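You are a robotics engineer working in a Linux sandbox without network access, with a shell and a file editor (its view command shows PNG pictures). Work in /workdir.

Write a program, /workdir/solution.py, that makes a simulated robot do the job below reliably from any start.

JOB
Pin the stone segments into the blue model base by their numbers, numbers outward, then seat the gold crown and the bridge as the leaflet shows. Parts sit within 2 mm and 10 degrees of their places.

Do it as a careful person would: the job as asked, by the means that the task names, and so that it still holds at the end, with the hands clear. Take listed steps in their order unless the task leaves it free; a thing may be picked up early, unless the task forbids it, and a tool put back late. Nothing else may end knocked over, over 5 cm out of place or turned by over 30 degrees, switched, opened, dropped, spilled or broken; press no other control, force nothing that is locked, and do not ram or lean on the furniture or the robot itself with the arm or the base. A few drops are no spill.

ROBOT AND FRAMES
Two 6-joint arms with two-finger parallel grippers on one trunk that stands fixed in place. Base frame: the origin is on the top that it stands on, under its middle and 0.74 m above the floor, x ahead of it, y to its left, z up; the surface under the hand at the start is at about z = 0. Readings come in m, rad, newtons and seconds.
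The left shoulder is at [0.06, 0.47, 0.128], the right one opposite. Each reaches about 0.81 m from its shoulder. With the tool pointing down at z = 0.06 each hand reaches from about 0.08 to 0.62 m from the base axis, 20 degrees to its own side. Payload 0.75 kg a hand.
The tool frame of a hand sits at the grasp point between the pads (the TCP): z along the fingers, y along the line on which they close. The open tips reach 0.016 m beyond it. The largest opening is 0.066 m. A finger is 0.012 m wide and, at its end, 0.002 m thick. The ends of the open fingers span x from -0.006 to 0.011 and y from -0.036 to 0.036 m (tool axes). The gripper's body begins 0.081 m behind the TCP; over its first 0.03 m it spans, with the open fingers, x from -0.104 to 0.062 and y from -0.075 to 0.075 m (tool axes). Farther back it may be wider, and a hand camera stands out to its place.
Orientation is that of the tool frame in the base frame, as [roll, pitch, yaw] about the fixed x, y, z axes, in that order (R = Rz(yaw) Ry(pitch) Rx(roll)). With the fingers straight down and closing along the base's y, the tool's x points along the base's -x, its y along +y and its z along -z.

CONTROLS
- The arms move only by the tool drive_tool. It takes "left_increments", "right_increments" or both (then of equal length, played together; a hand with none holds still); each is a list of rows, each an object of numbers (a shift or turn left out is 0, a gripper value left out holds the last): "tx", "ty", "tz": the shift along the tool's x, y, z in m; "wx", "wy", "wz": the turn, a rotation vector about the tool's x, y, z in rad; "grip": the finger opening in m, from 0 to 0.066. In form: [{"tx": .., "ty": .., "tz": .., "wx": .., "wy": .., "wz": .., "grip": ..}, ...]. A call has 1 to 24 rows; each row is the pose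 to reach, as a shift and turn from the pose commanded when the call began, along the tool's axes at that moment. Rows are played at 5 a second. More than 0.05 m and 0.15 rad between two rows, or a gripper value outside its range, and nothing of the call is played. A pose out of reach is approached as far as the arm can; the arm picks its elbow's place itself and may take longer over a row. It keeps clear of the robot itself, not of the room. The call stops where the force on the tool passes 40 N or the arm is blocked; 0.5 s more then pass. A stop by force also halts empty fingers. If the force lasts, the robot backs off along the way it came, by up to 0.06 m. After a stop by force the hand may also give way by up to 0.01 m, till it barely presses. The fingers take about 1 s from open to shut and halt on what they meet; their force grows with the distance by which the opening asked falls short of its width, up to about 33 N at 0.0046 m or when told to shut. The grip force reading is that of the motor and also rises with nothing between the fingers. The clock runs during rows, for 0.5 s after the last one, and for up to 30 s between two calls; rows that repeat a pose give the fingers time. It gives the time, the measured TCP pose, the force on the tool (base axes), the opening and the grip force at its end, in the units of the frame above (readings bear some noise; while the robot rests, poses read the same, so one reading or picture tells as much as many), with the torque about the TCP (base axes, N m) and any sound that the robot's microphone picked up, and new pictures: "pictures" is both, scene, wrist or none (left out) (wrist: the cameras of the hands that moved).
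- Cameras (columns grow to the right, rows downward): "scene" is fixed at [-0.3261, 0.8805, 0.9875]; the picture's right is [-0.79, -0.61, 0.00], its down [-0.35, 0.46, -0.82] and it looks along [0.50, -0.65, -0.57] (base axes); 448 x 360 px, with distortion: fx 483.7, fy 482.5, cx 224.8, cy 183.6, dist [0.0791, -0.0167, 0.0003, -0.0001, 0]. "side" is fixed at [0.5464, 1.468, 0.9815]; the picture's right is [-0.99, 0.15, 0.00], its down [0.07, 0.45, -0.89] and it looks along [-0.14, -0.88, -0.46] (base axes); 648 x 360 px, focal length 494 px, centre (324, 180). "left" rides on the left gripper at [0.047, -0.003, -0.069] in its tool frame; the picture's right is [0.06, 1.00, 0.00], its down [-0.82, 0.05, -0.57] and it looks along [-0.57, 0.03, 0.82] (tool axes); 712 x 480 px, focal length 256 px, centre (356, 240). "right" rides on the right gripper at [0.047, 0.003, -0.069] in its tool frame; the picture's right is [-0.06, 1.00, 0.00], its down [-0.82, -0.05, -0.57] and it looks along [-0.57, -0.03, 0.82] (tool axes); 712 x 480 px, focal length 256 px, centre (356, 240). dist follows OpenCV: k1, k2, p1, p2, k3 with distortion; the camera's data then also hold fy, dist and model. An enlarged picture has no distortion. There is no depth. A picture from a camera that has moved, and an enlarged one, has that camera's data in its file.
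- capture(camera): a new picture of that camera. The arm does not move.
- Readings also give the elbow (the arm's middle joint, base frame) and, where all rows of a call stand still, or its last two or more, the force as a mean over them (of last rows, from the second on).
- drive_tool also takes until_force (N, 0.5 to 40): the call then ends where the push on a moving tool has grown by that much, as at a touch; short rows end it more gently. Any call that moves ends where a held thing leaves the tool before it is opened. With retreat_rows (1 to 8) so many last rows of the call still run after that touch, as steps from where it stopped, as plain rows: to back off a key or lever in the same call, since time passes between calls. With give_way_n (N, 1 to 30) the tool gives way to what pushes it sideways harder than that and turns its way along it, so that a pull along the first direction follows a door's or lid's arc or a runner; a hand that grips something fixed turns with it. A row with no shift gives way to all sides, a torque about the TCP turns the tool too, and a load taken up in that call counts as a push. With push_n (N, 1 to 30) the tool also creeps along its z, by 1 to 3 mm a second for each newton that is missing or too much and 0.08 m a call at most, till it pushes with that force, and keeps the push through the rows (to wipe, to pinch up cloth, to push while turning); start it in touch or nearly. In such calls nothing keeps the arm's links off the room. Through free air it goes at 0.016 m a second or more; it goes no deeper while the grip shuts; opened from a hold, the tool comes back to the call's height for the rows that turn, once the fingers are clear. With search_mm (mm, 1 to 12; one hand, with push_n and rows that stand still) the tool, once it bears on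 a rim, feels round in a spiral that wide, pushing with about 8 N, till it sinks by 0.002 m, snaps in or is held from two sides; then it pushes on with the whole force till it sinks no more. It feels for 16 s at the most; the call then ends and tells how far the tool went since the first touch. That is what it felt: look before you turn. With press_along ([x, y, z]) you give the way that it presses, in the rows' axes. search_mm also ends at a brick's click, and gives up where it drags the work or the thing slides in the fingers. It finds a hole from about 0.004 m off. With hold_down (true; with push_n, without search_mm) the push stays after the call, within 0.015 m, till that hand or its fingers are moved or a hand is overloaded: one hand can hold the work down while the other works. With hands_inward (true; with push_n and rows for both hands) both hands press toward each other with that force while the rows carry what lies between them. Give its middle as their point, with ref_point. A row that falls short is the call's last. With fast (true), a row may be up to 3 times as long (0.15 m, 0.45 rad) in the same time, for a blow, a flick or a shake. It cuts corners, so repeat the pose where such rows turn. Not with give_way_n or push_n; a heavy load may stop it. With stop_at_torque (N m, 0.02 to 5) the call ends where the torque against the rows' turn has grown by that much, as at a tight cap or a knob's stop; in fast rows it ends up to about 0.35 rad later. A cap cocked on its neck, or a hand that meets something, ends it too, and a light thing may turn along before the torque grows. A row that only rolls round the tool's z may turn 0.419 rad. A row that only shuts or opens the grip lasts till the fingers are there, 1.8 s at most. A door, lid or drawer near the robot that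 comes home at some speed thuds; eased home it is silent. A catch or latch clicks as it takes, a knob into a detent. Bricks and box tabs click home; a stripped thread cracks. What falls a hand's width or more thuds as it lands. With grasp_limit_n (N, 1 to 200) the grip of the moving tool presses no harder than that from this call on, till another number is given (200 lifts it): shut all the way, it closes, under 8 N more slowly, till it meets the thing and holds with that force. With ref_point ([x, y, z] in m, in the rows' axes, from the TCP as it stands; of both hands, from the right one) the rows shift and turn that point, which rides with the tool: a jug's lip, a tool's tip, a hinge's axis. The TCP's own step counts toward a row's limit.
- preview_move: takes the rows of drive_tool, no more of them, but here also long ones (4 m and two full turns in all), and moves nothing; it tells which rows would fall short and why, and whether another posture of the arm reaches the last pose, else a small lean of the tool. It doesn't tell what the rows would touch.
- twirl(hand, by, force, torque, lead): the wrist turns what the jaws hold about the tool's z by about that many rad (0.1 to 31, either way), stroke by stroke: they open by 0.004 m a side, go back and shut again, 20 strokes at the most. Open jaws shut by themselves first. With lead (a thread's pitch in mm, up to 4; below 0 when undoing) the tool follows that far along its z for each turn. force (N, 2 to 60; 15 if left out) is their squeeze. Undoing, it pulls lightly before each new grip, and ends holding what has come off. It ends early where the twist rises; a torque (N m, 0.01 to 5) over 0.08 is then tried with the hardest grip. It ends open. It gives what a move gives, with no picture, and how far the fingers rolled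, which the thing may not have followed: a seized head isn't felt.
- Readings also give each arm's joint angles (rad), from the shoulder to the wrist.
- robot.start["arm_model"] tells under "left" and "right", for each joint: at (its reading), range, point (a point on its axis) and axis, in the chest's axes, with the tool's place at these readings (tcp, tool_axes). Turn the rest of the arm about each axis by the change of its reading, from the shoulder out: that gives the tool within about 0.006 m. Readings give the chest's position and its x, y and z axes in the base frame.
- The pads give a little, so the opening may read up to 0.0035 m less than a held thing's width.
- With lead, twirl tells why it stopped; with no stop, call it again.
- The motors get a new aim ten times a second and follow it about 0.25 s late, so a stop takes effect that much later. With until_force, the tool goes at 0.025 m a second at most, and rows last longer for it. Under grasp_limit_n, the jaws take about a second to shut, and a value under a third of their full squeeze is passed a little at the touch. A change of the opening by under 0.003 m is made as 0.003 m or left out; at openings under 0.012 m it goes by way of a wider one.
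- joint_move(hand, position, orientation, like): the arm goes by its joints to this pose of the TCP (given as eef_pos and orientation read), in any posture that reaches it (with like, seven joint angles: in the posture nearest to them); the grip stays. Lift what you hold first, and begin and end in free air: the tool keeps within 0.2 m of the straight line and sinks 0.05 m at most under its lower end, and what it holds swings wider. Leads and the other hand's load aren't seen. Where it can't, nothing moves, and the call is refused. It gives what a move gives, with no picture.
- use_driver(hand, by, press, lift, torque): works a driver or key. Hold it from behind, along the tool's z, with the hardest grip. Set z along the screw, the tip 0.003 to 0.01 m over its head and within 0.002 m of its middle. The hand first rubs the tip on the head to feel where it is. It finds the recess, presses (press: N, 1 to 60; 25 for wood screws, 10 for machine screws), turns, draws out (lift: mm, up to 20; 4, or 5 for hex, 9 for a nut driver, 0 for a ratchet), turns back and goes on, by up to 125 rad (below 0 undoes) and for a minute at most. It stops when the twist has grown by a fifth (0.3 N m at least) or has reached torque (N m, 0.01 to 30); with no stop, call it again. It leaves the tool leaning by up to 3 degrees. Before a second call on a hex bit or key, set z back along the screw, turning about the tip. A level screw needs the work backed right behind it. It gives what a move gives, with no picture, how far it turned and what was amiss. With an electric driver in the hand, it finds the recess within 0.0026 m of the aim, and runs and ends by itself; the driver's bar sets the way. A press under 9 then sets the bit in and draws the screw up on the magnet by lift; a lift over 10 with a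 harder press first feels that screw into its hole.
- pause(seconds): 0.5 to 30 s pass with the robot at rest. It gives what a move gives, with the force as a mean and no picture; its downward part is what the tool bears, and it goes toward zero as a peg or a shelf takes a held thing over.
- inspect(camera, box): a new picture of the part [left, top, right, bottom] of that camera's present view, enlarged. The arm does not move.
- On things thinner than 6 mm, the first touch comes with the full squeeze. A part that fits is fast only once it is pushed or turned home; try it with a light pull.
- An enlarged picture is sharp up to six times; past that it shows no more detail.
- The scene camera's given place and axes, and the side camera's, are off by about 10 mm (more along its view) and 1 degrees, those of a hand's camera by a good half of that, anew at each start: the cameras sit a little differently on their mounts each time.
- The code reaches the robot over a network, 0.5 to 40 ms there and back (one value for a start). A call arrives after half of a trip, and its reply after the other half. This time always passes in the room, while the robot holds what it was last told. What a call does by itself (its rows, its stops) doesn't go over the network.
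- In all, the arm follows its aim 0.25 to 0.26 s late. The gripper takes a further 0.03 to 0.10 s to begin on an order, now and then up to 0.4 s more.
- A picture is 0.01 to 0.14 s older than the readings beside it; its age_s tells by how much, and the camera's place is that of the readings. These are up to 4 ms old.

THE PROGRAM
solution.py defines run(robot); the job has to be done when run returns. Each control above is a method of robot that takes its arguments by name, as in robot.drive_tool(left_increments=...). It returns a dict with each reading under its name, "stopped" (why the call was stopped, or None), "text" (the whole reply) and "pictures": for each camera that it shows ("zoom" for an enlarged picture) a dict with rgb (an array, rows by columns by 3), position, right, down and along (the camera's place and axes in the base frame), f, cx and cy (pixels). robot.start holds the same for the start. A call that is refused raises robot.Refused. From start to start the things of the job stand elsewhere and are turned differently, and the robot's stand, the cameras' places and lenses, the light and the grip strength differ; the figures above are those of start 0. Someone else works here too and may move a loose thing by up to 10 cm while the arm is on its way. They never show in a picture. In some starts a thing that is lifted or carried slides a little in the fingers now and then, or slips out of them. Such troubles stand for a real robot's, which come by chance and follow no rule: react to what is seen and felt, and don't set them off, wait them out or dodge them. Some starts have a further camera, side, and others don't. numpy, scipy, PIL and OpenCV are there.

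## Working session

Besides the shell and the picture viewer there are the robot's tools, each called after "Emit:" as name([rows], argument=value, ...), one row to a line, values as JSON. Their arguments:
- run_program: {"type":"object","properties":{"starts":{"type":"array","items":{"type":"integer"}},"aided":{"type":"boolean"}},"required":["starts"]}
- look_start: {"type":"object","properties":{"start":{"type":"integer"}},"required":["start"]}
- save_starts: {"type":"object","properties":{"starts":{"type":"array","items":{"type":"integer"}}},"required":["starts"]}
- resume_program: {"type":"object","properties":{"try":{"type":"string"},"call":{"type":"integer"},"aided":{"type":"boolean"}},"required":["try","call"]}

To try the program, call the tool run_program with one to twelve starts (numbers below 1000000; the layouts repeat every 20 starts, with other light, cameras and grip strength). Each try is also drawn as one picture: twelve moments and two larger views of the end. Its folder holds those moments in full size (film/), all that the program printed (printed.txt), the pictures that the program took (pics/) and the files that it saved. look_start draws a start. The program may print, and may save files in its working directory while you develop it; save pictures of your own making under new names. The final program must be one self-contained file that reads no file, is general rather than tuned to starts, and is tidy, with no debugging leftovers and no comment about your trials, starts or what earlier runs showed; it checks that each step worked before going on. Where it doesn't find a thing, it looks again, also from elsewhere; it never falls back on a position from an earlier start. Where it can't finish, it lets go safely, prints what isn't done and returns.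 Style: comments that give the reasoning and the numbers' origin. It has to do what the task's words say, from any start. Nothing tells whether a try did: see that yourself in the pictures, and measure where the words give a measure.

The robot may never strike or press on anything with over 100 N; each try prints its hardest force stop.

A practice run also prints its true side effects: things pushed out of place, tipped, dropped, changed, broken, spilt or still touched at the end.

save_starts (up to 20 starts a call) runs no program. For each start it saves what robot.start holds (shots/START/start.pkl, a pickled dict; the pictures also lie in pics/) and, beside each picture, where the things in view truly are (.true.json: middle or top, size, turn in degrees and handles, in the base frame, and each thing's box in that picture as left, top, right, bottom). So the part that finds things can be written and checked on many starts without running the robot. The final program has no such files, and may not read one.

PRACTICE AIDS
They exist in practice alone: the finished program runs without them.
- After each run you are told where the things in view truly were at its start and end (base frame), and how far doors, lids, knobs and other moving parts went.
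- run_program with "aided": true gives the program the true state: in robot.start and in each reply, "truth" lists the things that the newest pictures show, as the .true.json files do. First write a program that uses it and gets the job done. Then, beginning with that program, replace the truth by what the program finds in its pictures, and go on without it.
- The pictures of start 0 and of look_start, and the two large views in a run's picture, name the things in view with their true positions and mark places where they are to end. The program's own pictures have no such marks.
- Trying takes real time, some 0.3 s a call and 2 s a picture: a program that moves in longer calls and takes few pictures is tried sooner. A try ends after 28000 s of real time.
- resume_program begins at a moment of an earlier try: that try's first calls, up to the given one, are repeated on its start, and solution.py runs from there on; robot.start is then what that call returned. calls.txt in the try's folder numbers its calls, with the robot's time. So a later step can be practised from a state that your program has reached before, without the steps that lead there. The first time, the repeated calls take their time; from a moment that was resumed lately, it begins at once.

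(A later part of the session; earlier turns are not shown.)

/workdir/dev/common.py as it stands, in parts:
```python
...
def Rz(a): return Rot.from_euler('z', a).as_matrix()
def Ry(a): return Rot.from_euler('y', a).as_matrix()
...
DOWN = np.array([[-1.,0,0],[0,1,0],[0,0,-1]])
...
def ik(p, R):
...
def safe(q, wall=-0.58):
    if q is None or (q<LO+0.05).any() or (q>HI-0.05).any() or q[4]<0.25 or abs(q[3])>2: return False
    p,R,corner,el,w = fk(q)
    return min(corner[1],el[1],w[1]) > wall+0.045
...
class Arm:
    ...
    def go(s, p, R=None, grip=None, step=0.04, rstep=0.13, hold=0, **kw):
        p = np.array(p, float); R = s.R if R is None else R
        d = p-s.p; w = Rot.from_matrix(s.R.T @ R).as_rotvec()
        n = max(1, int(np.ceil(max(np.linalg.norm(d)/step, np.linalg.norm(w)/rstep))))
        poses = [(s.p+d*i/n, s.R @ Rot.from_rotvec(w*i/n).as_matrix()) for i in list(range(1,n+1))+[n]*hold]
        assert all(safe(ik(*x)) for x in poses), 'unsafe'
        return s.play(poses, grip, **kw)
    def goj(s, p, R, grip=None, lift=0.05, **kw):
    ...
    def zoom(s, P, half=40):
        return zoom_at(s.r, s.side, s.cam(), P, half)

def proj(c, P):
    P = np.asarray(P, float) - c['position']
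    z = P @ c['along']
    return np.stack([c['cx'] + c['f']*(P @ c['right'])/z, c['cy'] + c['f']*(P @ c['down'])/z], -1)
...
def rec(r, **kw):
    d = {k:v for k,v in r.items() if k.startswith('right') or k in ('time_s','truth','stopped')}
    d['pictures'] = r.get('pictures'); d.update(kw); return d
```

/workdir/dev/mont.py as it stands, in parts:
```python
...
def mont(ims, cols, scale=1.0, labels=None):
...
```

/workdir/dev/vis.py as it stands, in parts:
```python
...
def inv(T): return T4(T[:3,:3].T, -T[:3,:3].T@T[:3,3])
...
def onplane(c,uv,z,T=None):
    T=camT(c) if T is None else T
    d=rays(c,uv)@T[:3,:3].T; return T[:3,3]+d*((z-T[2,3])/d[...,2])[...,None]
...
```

View /tmp/m.png

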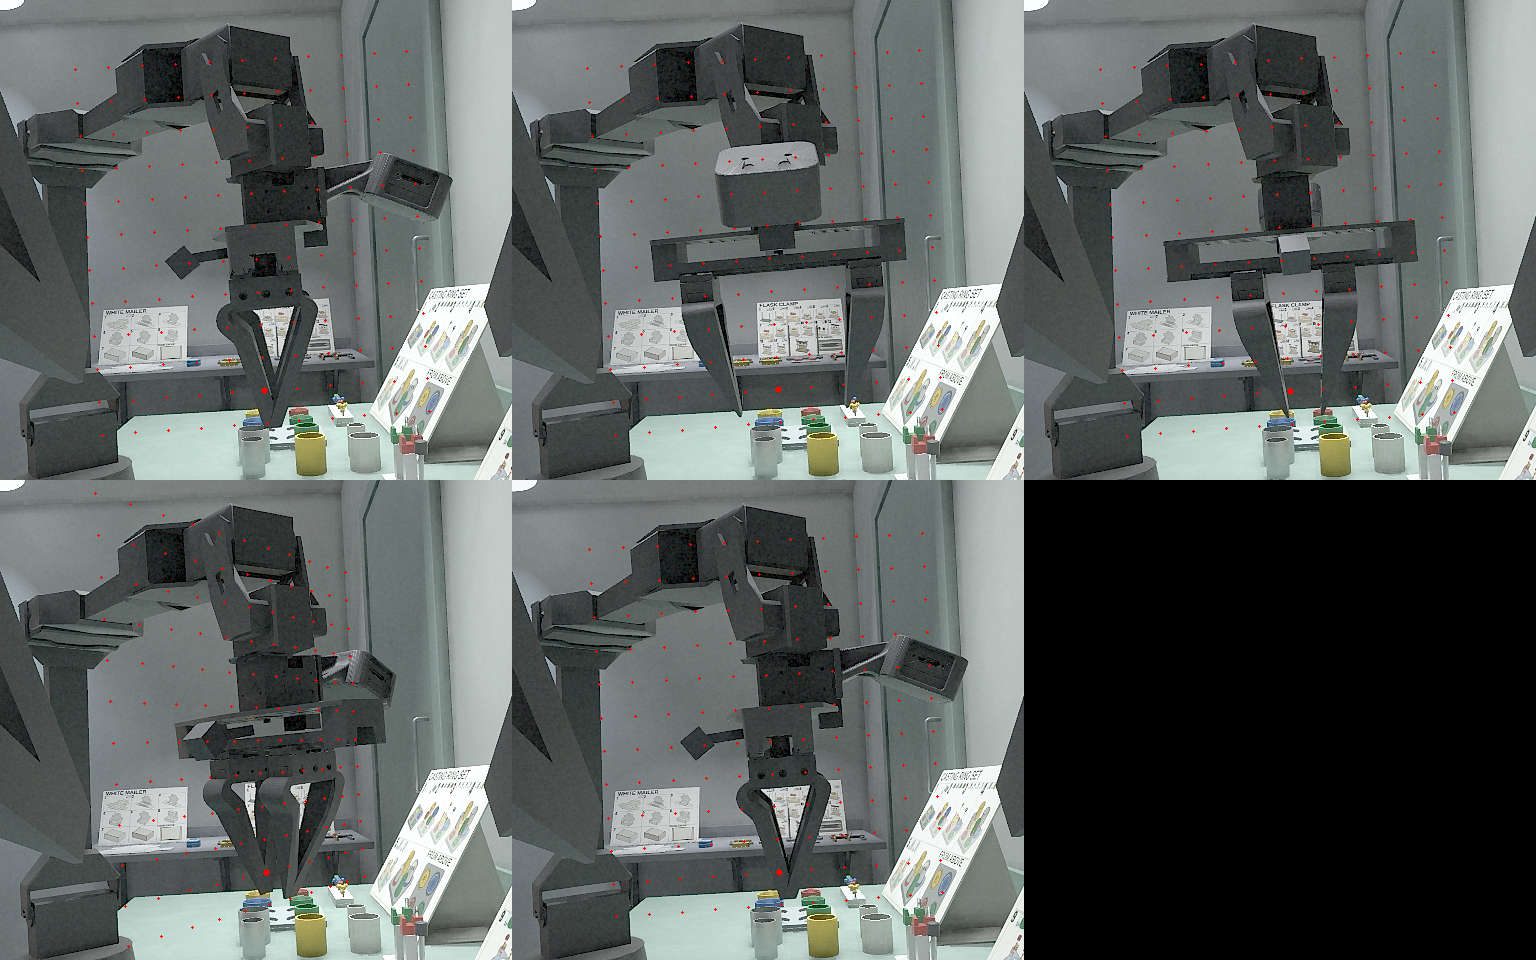

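View /tmp/m2.png

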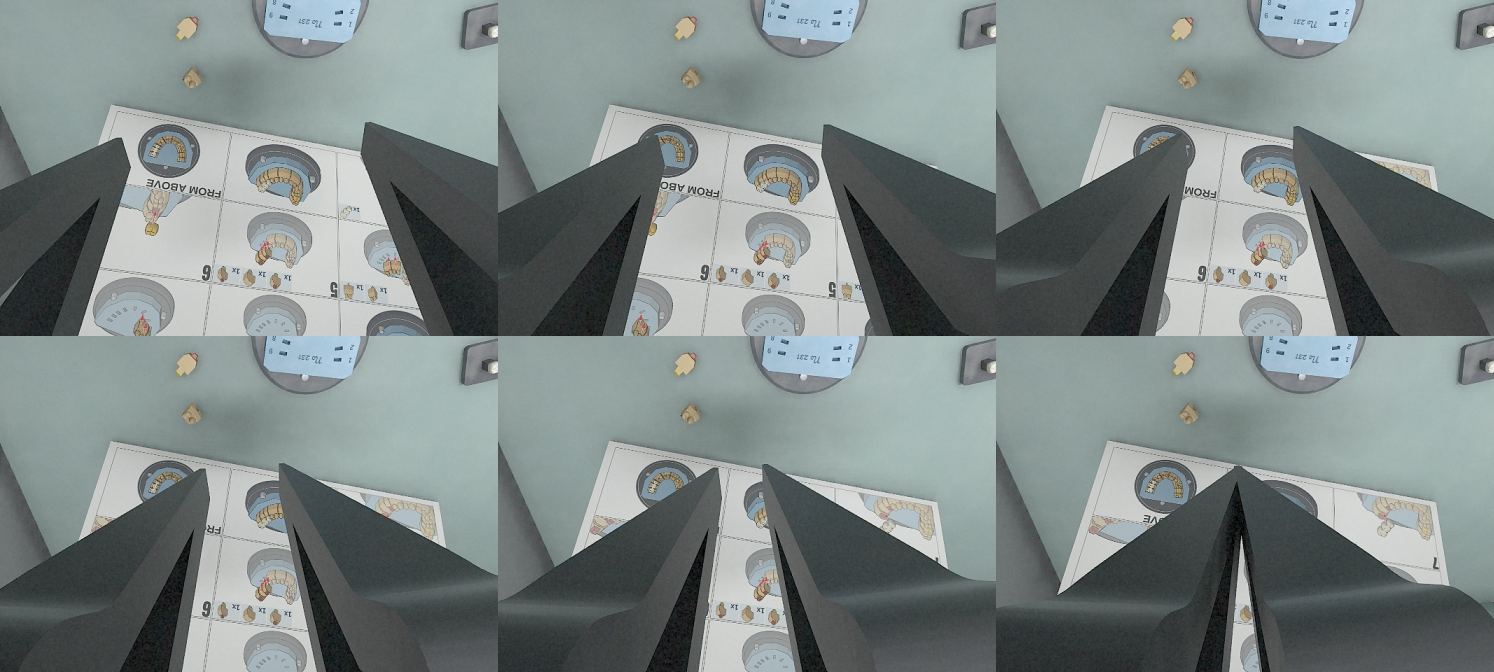

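```bash
cd /workdir
cat >> dev/common.py <<'EOF'
def hand_points(w=0.066):
    P=[]
    for s in (-1,1):
        for z,x0,x1,t in ((0.016,-0.002,0.006,0.003),(0,-0.007,0.011,0.007),(-0.025,-0.018,0.02,0.015),(-0.055,-0.03,0.032,0.026)):
            P+=[(x,s*(w/2+y),z) for x in (x0,x1) for y in (0,t)]
    P+=[(x,y,z) for x in (-0.025,0.025) for y in (-0.076,-0.04,0,0.04,0.076) for z in (-0.075,-0.105)]
    P+=[(x,y,z) for x,z in ((0.047,-0.067),(0.068,-0.075),(0.06,-0.09)) for y in (-0.01,0.013)]
    P+=[(x,y,z) for x,z in ((-0.107,-0.103),(-0.06,-0.115),(-0.112,-0.13),(-0.06,-0.15)) for y in (-0.023,0.023)]
    P+=[(x,y,z) for x in (-0.03,0.03) for y in (-0.03,0.03) for z in (-0.15,-0.22)]
    return np.array(P)
def clear(p,R,leaf=0.41):
    P=hand_points()@R.T+p
    return P[:,2].min()>0.046 and (P[:,0]-0.55*P[:,2]).max()<leaf and np.hypot(P[:,0],P[:,1]).min()>0.10 and P[:,1].min()>-0.56
EOF
cat > dev/e6.py <<'EOF'
def run(robot):
    A = Arm(robot,'right')
    T = {t['name']:t for t in robot.start['truth']}
    B = np.array(T['blue model base']['centre']); B[2]=0.03
    key = tuple(B[:2])
    names = {(0.301,-0.218):['crown die','left incisor segment','right incisor segment','three-tooth segment','premolar die'],
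             (0.293,-0.216):['canine segment','molar segment','rack1','rack2'],
             (0.317,-0.189):['bridge die','gap segment','porcelain bridge','gold crown','stand']}[key]
    T['rack1']=dict(centre=[0.219,-0.395,0.018]); T['rack2']=dict(centre=[0.219,-0.035,0.018])
    T['stand']=dict(centre=[0.333,-0.043,0.018])
    log = []
    def shoot(name,P,yaw,elev,dist,half):
        az = np.arctan2(P[1]+0.47, P[0]-0.06)
        for extra in np.arange(0,0.09,0.01):
            for off in (0.55,0.35,0.15):
                R = Rz(az+yaw) @ Ry(off-elev) @ DOWN
                p = P - (dist+extra)*(R @ np.array([-np.sin(off),0,np.cos(off)])) - R @ A.cp
                if safe(ik(p,R)) and clear(p,R):
                    r = A.goj(p,R,lift=0.04); r = A.go(p,R,hold=1)
                    z = A.zoom(P, max(40,256*half/(dist+extra)))
                    log.append(rec(r, pictures=z['pictures'], name=name, P=P, yaw=T[name].get('yaw') if name in T else 0))
                    return
        print('skip',name,yaw,elev)
    for yaw in (0,-1.2,-2.4,1.2,2.4):
        for elev in (0.1,0.6): shoot('base',B,yaw,elev,0.17,0.06)
    for n in names:
        P = np.array(T[n]['centre'])
        A.goj(A.p+[0,0,0.05],A.R,lift=0)
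        if n.startswith('rack') or n=='stand':
            for yaw in (-1.5,0,1.5):
                for elev in (0.15,0.8): shoot(n,P,yaw,elev,0.17,0.085 if n!='stand' else 0.055)
            continue
        for yaw,elev in ((-2.7,0.55),(-2.2,1.1),(-1.6,0.6),(-1.1,1.15),(-0.5,0.6),(0,0.1),(0,1.15),(0.5,0.6),(1.1,1.15),(1.6,0.6),(2.2,1.1),(2.7,0.55)):
            shoot(n,P,yaw,elev,0.125,0.02)
    pickle.dump(log, open('log.pkl','wb'))
EOF
cat dev/common.py dev/e6.py > solution.py
```

```text
(no output)
```

Emit:
run_program(starts=[9,16,10], aided=true)

```text
start 9: the program ran to its end; ended at 226 s after 190 calls; force stops 0; side effects: none; picture: runs/008_start9/film.png
truly, at the start (base frame, m): blue model base middle [0.301, -0.218, 0.015], turned -88.0 degrees; molar segment middle [0.427, -0.362, 0.004], turned 9.0 degrees; crown die middle [0.197, -0.211, 0.005], turned 87.0 degrees; three-tooth segment middle [0.312, -0.081, 0.018], turned 117.0 degrees; left incisor segment middle [0.195, -0.046, 0.018], turned -166.0 degrees; right incisor segment middle [0.224, -0.305, 0.018], turned -177.0 degrees; canine segment middle [0.395, -0.284, 0.018], turned -26.0 degrees; premolar die middle [0.37, -0.13, 0.003], turned -82.0 degrees; gap segment middle [0.182, -0.413, 0.005], turned -151.0 degrees; bridge die middle [0.403, -0.216, 0.005], turned -40.0 degrees; gold crown middle [0.404, -0.002, 0.026], turned -108.0 degrees; porcelain bridge middle [0.389, -0.049, 0.026], turned -108.0 degrees; incisal pin middle [0.44, 0.512, 0.049], turned -90.0 degrees; green upper model middle [0.343, 0.505, 0.014], turned -90.0 degrees; post rack middle [0.439, 0.56, 0.012], turned -90.0 degrees; articulator frame middle [0.307, 0.375, 0.011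], turned -90.0 degrees
truly, at the end (base frame, m): blue model base middle [0.301, -0.218, 0.015], turned -88.0 degrees; molar segment middle [0.427, -0.362, 0.004], turned 9.0 degrees; crown die middle [0.197, -0.211, 0.005], turned 87.0 degrees; three-tooth segment middle [0.312, -0.081, 0.018], turned 117.0 degrees; left incisor segment middle [0.195, -0.046, 0.018], turned -166.0 degrees; right incisor segment middle [0.224, -0.305, 0.018], turned -177.0 degrees; canine segment middle [0.395, -0.284, 0.018], turned -26.0 degrees; premolar die middle [0.37, -0.13, 0.003], turned -82.0 degrees; gap segment middle [0.182, -0.413, 0.005], turned -151.0 degrees; bridge die middle [0.403, -0.216, 0.005], turned -40.0 degrees; gold crown middle [0.404, -0.002, 0.026], turned -108.0 degrees; porcelain bridge middle [0.389, -0.049, 0.026], turned -108.0 degrees; crown stand middle [0.395, -0.029, 0.013], turned -108.0 degrees; die rack middle [0.269, -0.035, 0.009], turned -90.0 degrees; incisal pin middle [0.44, 0.512, 0.049], turned -90.0 degrees; green upper model middle [0.343, 0.505, 0.014], turned -90.0 degrees
skip crown die -2.2 1.1
skip crown die 0 1.15
skip left incisor segment -2.2 1.1
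skip left incisor segment -1.1 1.15
skip right incisor segment -0.5 0.6
skip three-tooth segment -1.1 1.15
skip three-tooth segment 2.2 1.1
skip premolar die -2.2 1.1
skip premolar die 0 1.15
skip premolar die 1.1 1.15
skip premolar die 2.2 1.1

start 16: the program crashed; ended at 131 s after 107 calls; force stops 0; side effects: none; picture: runs/008_start16/film.png
truly, at the start (base frame, m): blue model base middle [0.293, -0.216, 0.015], turned 177.0 degrees; molar segment middle [0.193, -0.236, 0.004], turned -179.0 degrees; crown die middle [0.38, -0.399, 0.005], turned 3.0 degrees; three-tooth segment middle [0.147, 0.005, 0.018], turned -1.0 degrees; left incisor segment middle [0.12, -0.083, 0.018], turned 107.0 degrees; right incisor segment middle [0.094, -0.174, 0.018], turned 123.0 degrees; canine segment middle [0.267, -0.308, 0.018], turned 175.0 degrees; premolar die middle [0.399, -0.222, 0.003], turned 66.0 degrees; gap segment middle [0.147, -0.332, 0.005], turned 69.0 degrees; bridge die middle [0.274, 0.062, 0.005], turned -147.0 degrees; gold crown middle [0.355, 0.009, 0.026], turned -114.0 degrees; porcelain bridge middle [0.335, -0.036, 0.026], turned -114.0 degrees; incisal pin middle [0.39, 0.512, 0.049], turned -90.0 degrees; post rack middle [0.389, 0.56, 0.012], turned -90.0 degrees; green upper model middle [0.293, 0.505, 0.014], turned -90.0 degrees; leaflet middle [0.558, 0.375, 0.133], turned -90.0 degrees
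truly, at the end (base frame, m): blue model base middle [0.293, -0.216, 0.015], turned 177.0 degrees; molar segment middle [0.193, -0.236, 0.004], turned -179.0 degrees; crown die middle [0.38, -0.399, 0.005], turned 3.0 degrees; three-tooth segment middle [0.147, 0.005, 0.018], turned -1.0 degrees; left incisor segment middle [0.12, -0.083, 0.018], turned 107.0 degrees; right incisor segment middle [0.094, -0.174, 0.018], turned 123.0 degrees; canine segment middle [0.267, -0.308, 0.018], turned 175.0 degrees; premolar die middle [0.399, -0.222, 0.003], turned 66.0 degrees; gap segment middle [0.147, -0.332, 0.005], turned 69.0 degrees; bridge die middle [0.274, 0.062, 0.005], turned -147.0 degrees; porcelain bridge middle [0.335, -0.036, 0.026], turned -114.0 degrees; incisal pin middle [0.39, 0.512, 0.049], turned -90.0 degrees; die rack middle [0.219, -0.395, 0.009], turned -90.0 degrees; post rack middle [0.389, 0.56, 0.012], turned -90.0 degrees; leaflet middle [0.558, 0.375, 0.133], turned -90.0 degrees; green upper model middle [0.293, 0.505, 0.014], turned -90.0 degrees
skip canine segment 0 1.15
skip molar segment -2.2 1.1
skip molar segment -0.5 0.6
skip molar segment 0 1.15
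STOPPED stopped in row 5 (right hand): the arm was blocked; the commanded pose is now the measured one
Traceback (most recent call last):
  File "solution.py", line 136, in run
    for elev in (0.15,0.8): shoot(n,P,yaw,elev,0.17,0.085 if n!='stand' else 0.055)
                            ~~~~~^^^^^^^^^^^^^^^^^^^^^^^^^^^^^^^^^^^^^^^^^^^^^^^^^^
  File "solution.py", line 124, in shoot
    r = A.goj(p,R,lift=0.04); r = A.go(p,R,hold=1)
                                  ~~~~^^^^^^^^^^^^
  File "solution.py", line 66, in go
    assert all(safe(ik(*x)) for x in poses), 'unsafe'
           ~~~^^^^^^^^^^^^^^^^^^^^^^^^^^^^^
AssertionError: unsafe

start 10: the program ran to its end; ended at 212 s after 180 calls; force stops 0; side effects: none; picture: runs/008_start10/film.png
truly, at the start (base frame, m): blue model base middle [0.317, -0.189, 0.015], turned 87.0 degrees; molar segment middle [0.16, -0.291, 0.004], turned -72.0 degrees; crown die middle [0.391, -0.34, 0.005], turned 98.0 degrees; three-tooth segment middle [0.155, 0.062, 0.018], turned -123.0 degrees; left incisor segment middle [0.145, 0.004, 0.018], turned 37.0 degrees; right incisor segment middle [0.227, -0.252, 0.018], turned 56.0 degrees; canine segment middle [0.102, -0.306, 0.018], turned -50.0 degrees; premolar die middle [0.318, 0.035, 0.003], turned 77.0 degrees; gap segment middle [0.279, -0.39, 0.004], turned -109.0 degrees; bridge die middle [0.197, -0.204, 0.005], turned -160.0 degrees; gold crown middle [0.331, -0.015, 0.026], turned -84.0 degrees; porcelain bridge middle [0.336, -0.064, 0.026], turned -84.0 degrees; incisal pin middle [0.39, 0.512, 0.049], turned -90.0 degrees; post rack middle [0.389, 0.56, 0.012], turned -90.0 degrees; green upper model middle [0.293, 0.505, 0.014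], turned -90.0 degrees; leaflet middle [0.558, 0.375, 0.133], turned -90.0 degrees
truly, at the end (base frame, m): blue model base middle [0.317, -0.189, 0.015], turned 87.0 degrees; molar segment middle [0.16, -0.291, 0.004], turned -72.0 degrees; crown die middle [0.391, -0.34, 0.005], turned 98.0 degrees; three-tooth segment middle [0.155, 0.062, 0.018], turned -123.0 degrees; left incisor segment middle [0.145, 0.004, 0.018], turned 37.0 degrees; right incisor segment middle [0.227, -0.252, 0.018], turned 56.0 degrees; canine segment middle [0.102, -0.306, 0.018], turned -50.0 degrees; premolar die middle [0.318, 0.035, 0.003], turned 77.0 degrees; gap segment middle [0.279, -0.39, 0.004], turned -109.0 degrees; bridge die middle [0.197, -0.204, 0.005], turned -160.0 degrees; gold crown middle [0.331, -0.015, 0.026], turned -84.0 degrees; porcelain bridge middle [0.336, -0.064, 0.026], turned -84.0 degrees; crown stand middle [0.334, -0.043, 0.013], turned -84.0 degrees; incisal pin middle [0.39, 0.512, 0.049], turned -90.0 degrees; die rack middle [0.219, -0.035, 0.009], turned -90.0 degrees; leaflet middle [0.531, -0.211, 0.133], turned -89.0 degrees
skip bridge die -2.2 1.1
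skip bridge die 0 1.15
skip gap segment 0 1.15
skip gap segment 1.1 1.15
skip porcelain bridge -2.2 1.1
skip porcelain bridge 2.2 1.1
skip gold crown -2.2 1.1
skip gold crown 2.2 1.1
```

```bash
cd /workdir; ls runs
```

```text
002_start1
003_start1
004_start1
005_start1
006_start2
007_start2
008_start10
008_start16
008_start9
```

```bash
cd /workdir
ls runs/008_start16 runs/008_start16/film; tail -5 runs/008_start16/calls.txt; ls runs/008_start16/pics/*zoom.png | wc -l
cd dev; python3 - <<'EOF'
from vis import *; from mont import mont
import glob
D={}
for s in (9,10):
    for l in pickle.load(open(f'/workdir/runs/008_start{s}/log.pkl','rb')):
        D.setdefault((s,l['name']),[]).append(l['pictures']['zoom'])
fs=sorted(glob.glob('/workdir/runs/008_start16/pics/*zoom.png'))
for f in fs:
    c=json.load(open(f[:-4]+'.json')); c={k:np.array(v) if isinstance(v,list) else v for k,v in c.items()}; c['rgb']=cv2.imread(f)[...,::-1].copy()
    best=min((np.linalg.norm(proj(c,P)-[356,240]),n) for n,P in (('base',[.293,-.216,.03]),('canine segment',[.267,-.308,.018]),('molar segment',[.193,-.236,.004]),('rack1',[.219,-.395,.018])))
    D.setdefault((16,best[1]),[]).append(c)
print({k:len(v) for k,v in D.items()})
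pickle.dump(D,open('views.pkl','wb'))
cv2.imwrite('/tmp/m.png',mont([c['rgb'][::-1,::-1,::-1][:,116:596] for k in ((9,'three-tooth segment'),) for c in D[k]],5,0.7))
EOF
```

```text
runs/008_start16:
calls.txt
film
film.png
pics
printed.txt
solution.py

runs/008_start16/film:
00_0s.png
01_11s.png
02_22s.png
03_33s.png
04_44s.png
05_56s.png
06_74s.png
07_86s.png
08_96s.png
09_106s.png
10_124s.png
11_131s.png
103 124.8 s inspect
104 128.4 s drive_tool
105 129.3 s drive_tool
106 129.4 s inspect
107 130.8 s drive_tool
33
{(9, 'base'): 10, (9, 'crown die'): 10, (9, 'left incisor segment'): 10, (9, 'right incisor segment'): 11, (9, 'three-tooth segment'): 10, (9, 'premolar die'): 8, (10, 'base'): 10, (10, 'bridge die'): 10, (10, 'gap segment'): 10, (10, 'porcelain bridge'): 10, (10, 'gold crown'): 10, (10, 'stand'): 6, (16, 'base'): 10, (16, 'canine segment'): 11, (16, 'molar segment'): 9, (16, 'rack1'): 3}
```

View /tmp/m.png

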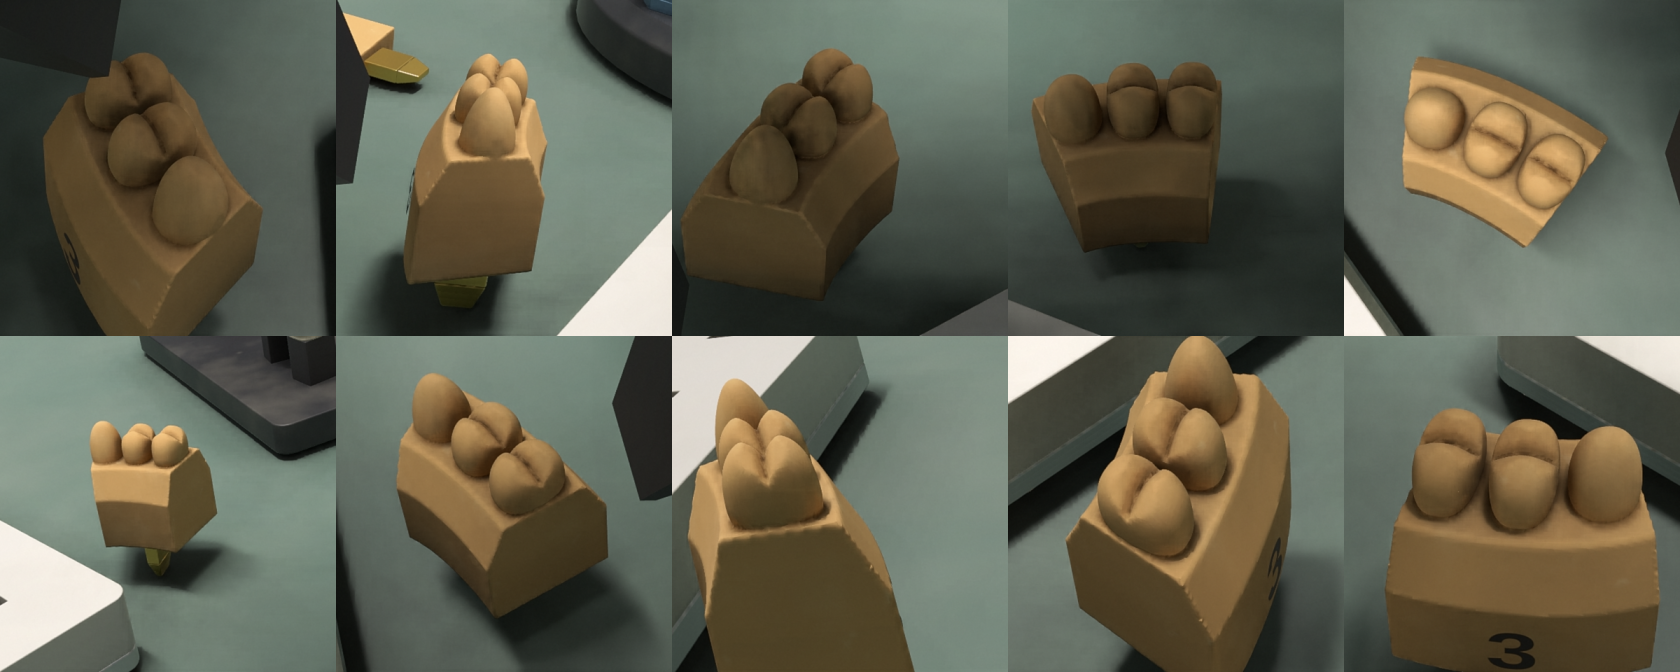

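View /workdir/runs/008_start16/film.png

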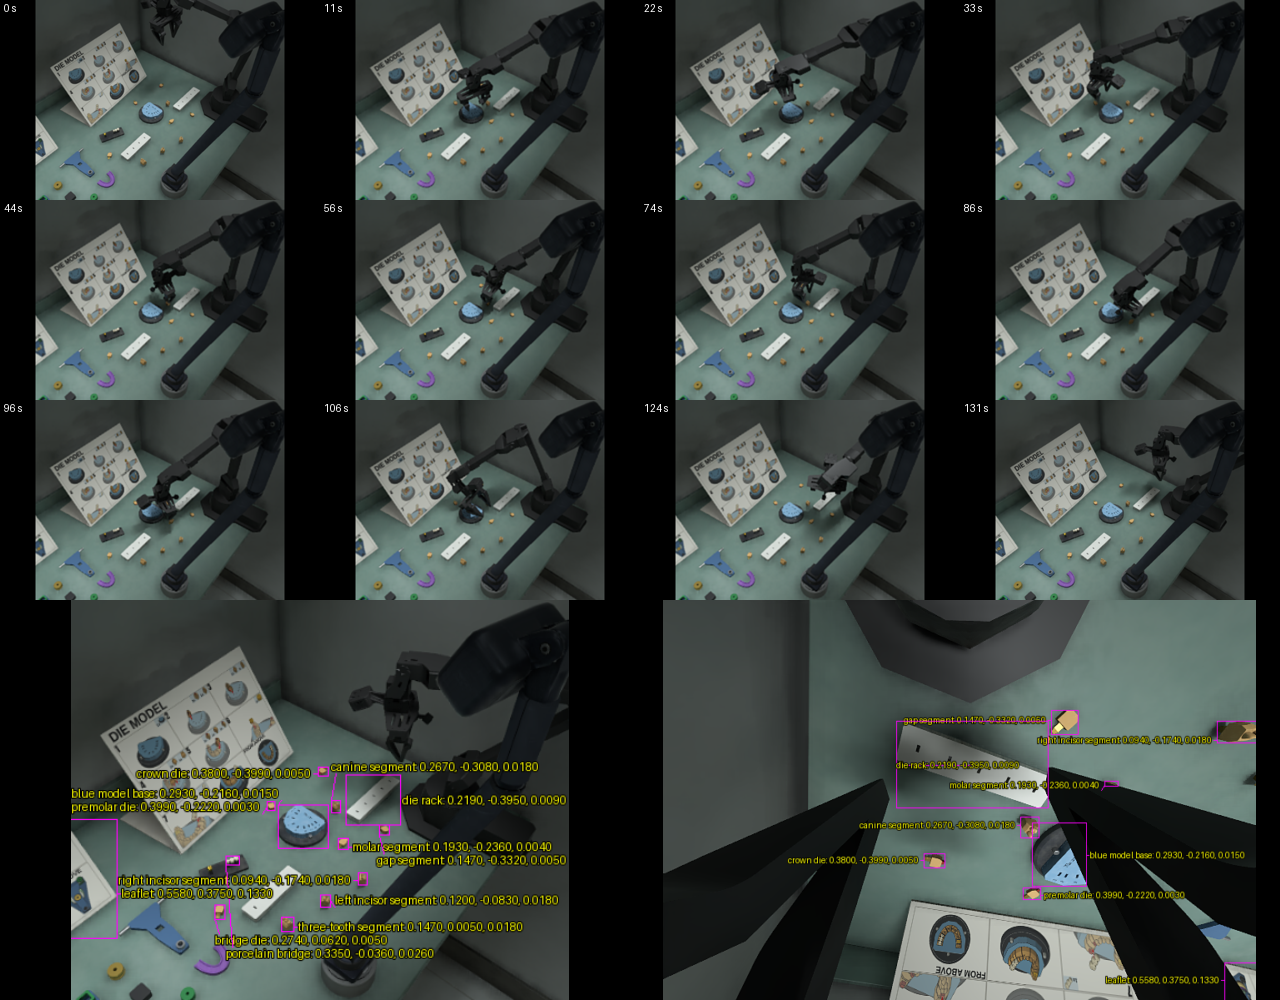

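```bash
cd /workdir
cd dev; python3 - <<'EOF'
from vis import *; from mont import mont
D=pickle.load(open('views.pkl','rb'))
def crop(c):
    im=c['rgb'].astype(np.float32); m=((im[...,0]>1.25*im[...,2])&(im[...,0]>25))|((im.min(2)>110)&(im[...,0]>im[...,2]))
    n,lab,st,cen=cv2.connectedComponentsWithStats(m.astype(np.uint8))
    i=1+np.argmax([st[i,4]*np.exp(-np.linalg.norm(cen[i]-[356,240])/80) for i in range(1,n)]) if n>1 else 0
    x=int(np.clip(cen[i][0],240,472)); im=im[:,x-240:x+240]
    im=im/np.percentile(im,99.5)
    return (255*np.clip(im,0,1)**0.8).astype(np.uint8)[::-1,::-1,::-1]
ims=[]
for k,idx in (((16,'molar segment'),(0,1,2,3,4,5,7)),((9,'crown die'),(0,1,2,4,5,6,8)),((9,'left incisor segment'),(0,1,3,4,6,8,9)),((16,'canine segment'),(1,3,4,5,7,9,10)),((9,'premolar die'),(0,1,2,3,4,5,6)),((10,'gap segment'),(0,1,3,4,5,7,8)),((10,'bridge die'),(0,1,2,4,5,6,8))):
    ims+=[crop(D[k][i]) for i in idx]
cv2.imwrite('/tmp/m.png',mont(ims,7,0.5))
ims=[crop(c) for k in ((10,'gold crown'),(10,'porcelain bridge')) for c in D[k]]+[c['rgb'][::-1,::-1,::-1][:,116:596] for c in D[(10,'stand')][:4]]
cv2.imwrite('/tmp/m2.png',mont(ims,6,0.55))
EOF
```

```text
(no output)
```

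View /tmp/m.png

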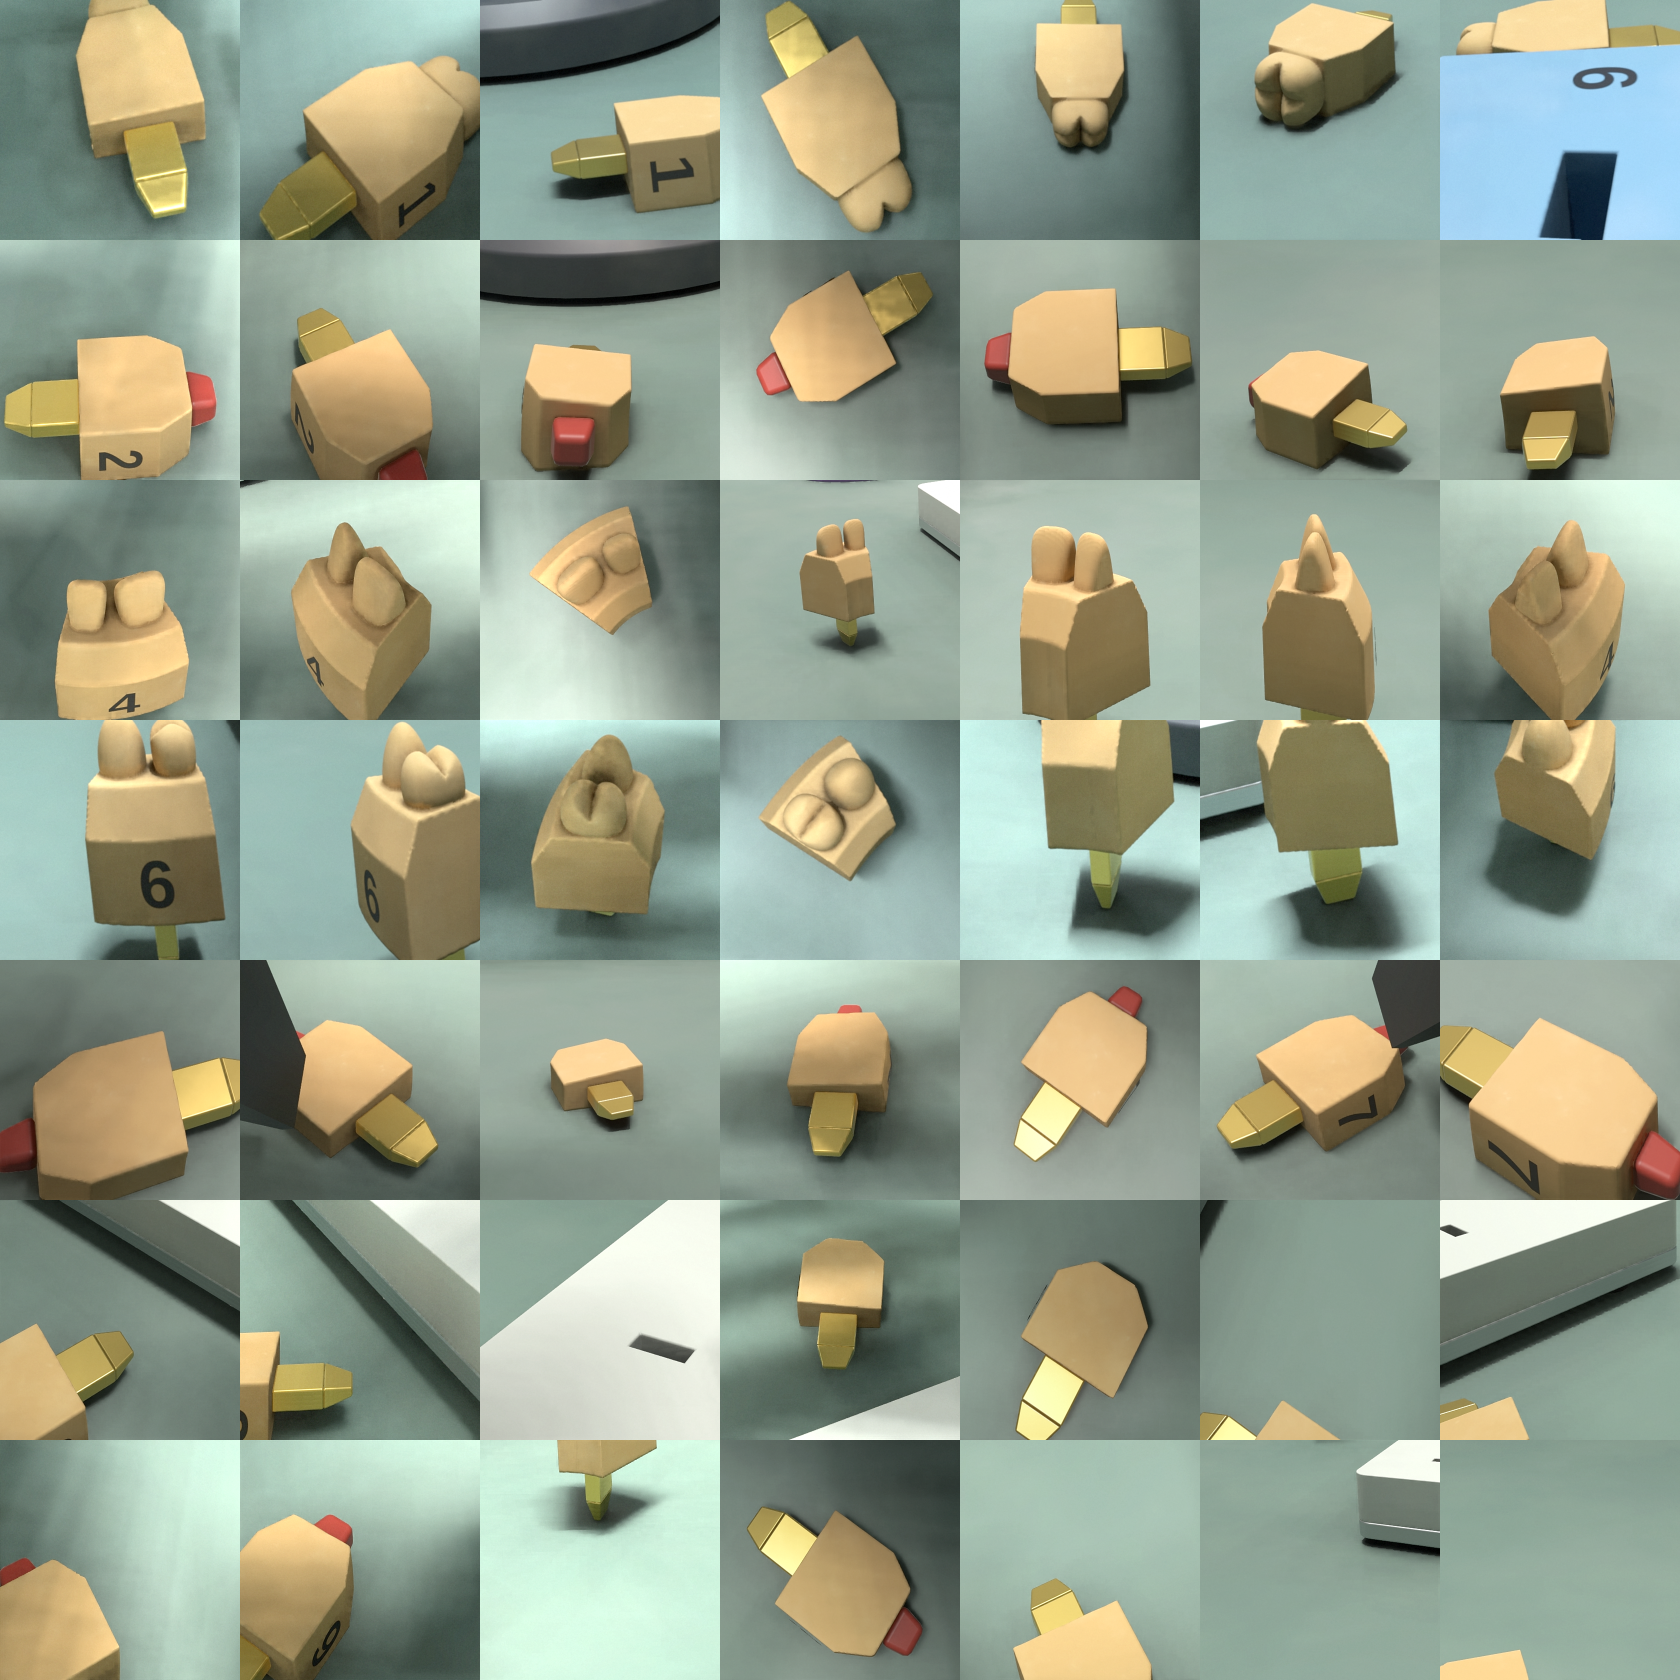

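View /tmp/m2.png

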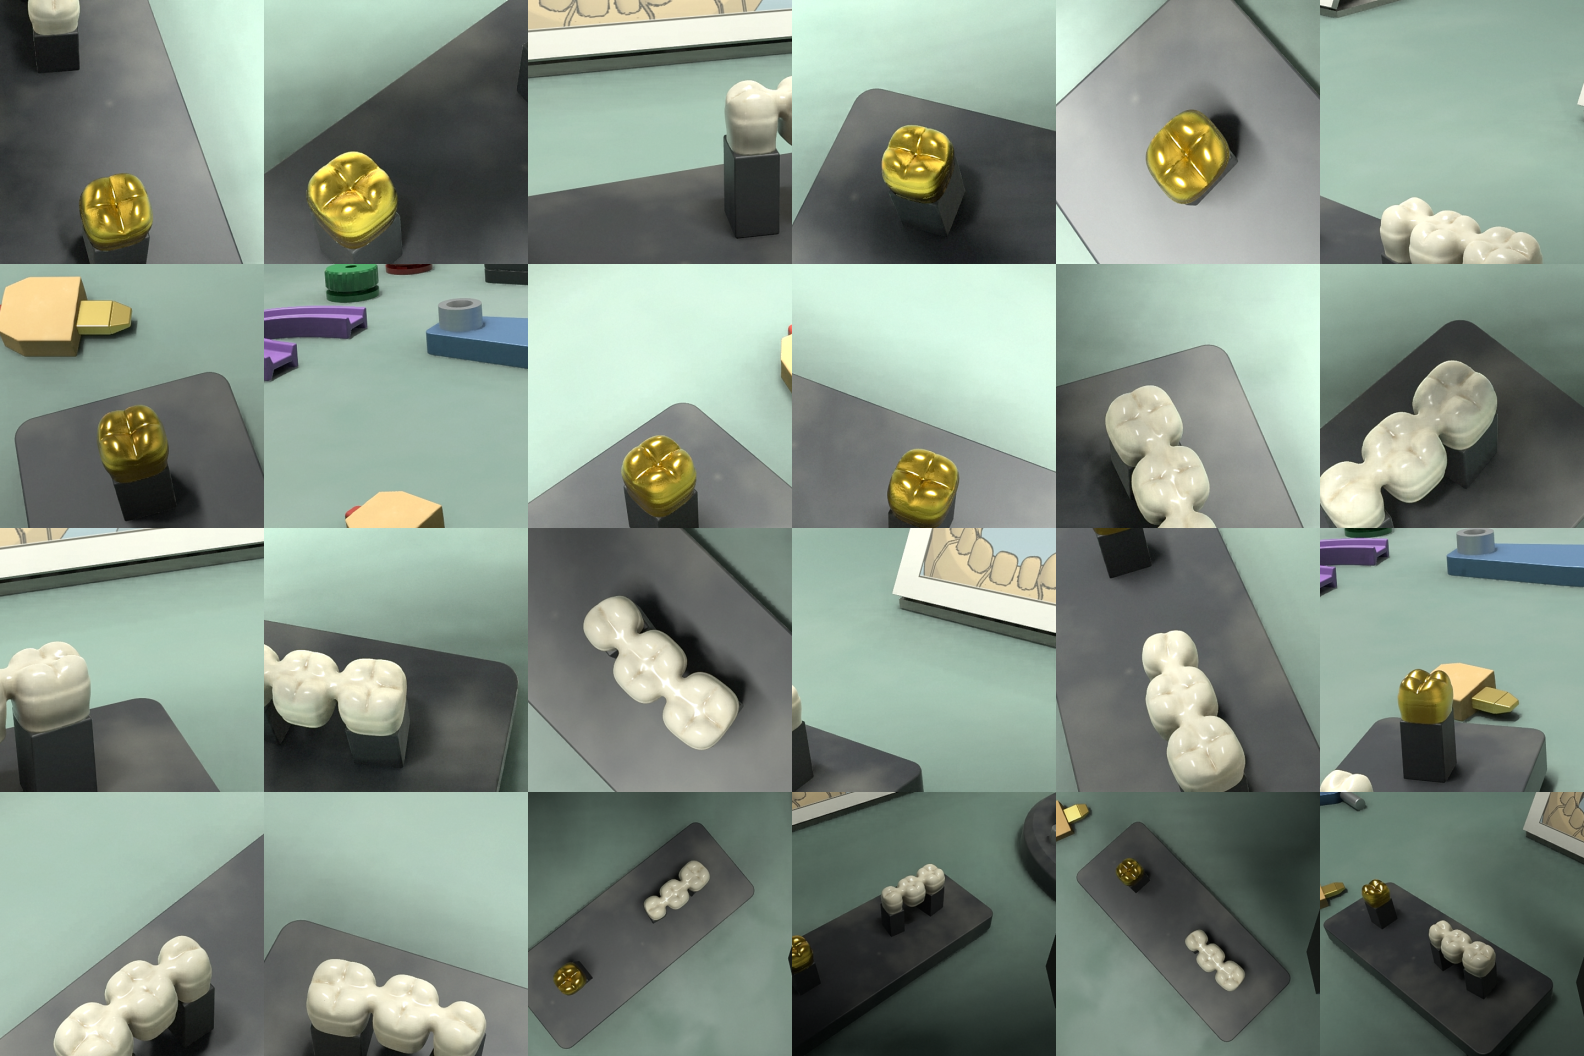

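```bash
cd /workdir
cd dev; cat > fit_base2.py <<'EOF'
from vis import *
m,out=pickle.load(open('base_fit.pkl','rb'))
k=1.0387
S=m[:18].reshape(9,2)*k*1000; th=m[18:27]; O=m[29:].reshape(10,2)*k*1000
pairs=[(0,7),(1,6),(2,5),(3,4),(9,8)]
a=np.arctan2(*sum(O[i]-O[j] for i,j in pairs)[::-1]); R=Rz(-a)[:2,:2]
O=O@R.T; S=S@R.T; th=th-a; x0=O[:,0].mean()
L=pickle.load(open('/workdir/runs/006_start2/log.pkl','rb')); c=L[0]['pictures']['zoom']
T=out[0]['T'].copy(); T[:3,3]*=k
C=onplane(c,[(339,257)],-0.020,inv(T))[0][:2]*1000@R.T
print('centre',C,x0)
O-=[x0,C[1]]; S-=[x0,C[1]]
print(O); print(np.c_[S,np.degrees(th)],m[27:29]*k*1000)
# arch: try superellipse |x/a|^n+|(y-y0)/b|^n=1 and polynomial
def res(p,kind):
    if kind=='ell':
        F=lambda x,y: (np.abs(x/p[0])**p[3]+np.abs((y-p[2])/p[1])**p[4])**0.5-1
    x,y=S.T; e=1e-4; gx=(F(x+e,y)-F(x-e,y))/2/e; gy=(F(x,y+e)-F(x,y-e))/2/e
    return np.r_[F(x,y)/np.hypot(gx,gy), ((np.arctan2(gy,gx)-th+np.pi)%(2*np.pi)-np.pi)*8]
r=least_squares(lambda p:res(np.r_[p,2,2],'ell'),[27,48,26.]); print(r.x,r.fun)
r=least_squares(res,np.r_[r.x,2,2],args=('ell',)); print(r.x,r.fun)
EOF
python3 fit_base2.py
```

```text
centre [-0.6226 -0.515 ] -2.480647929817379
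[[ 44.3933  30.3269]
 [ 44.3943  -1.9313]
 [ 29.2382 -29.1932]
 [ 11.1123 -39.2639]
 [-11.1107 -39.2497]
 [-29.2588 -29.1862]
 [-44.3745  -1.9307]
 [-44.3902  30.3111]
 [-37.3567  35.3911]
 [ 37.3529  35.3971]]
[[ -26.8714   18.128  -175.8846]
 [ -25.6295    7.9378 -169.2651]
 [ -20.5103   -7.2749 -152.851 ]
 [  -7.8795  -19.9678 -111.8651]
 [   6.929   -20.3264  -70.8518]
 [  18.2736  -11.1204  -33.6096]
 [  23.2079   -1.0366  -19.7754]
 [  25.5415    7.5228  -11.1421]
 [  26.8389   17.7236   -4.3071]] [7.5381 3.3016]
[26.9185 41.9954 20.1728] [-0.0152 -0.119   0.1199 -0.0139 -0.0749  0.262  -0.0237 -0.1242 -0.0338 -0.3246  0.0506  0.231  -0.5127  0.483  -0.2123 -0.1124 -0.0503  0.3016]
[27.1421 47.3986 26.0126  2.2372  2.1688] [-0.0213  0.0406 -0.0159 -0.0191 -0.0151  0.0268  0.0097  0.0342 -0.025  -0.0229  0.0273  0.0419 -0.0191 -0.0407 -0.0895  0.0693 -0.017   0.0157]
```

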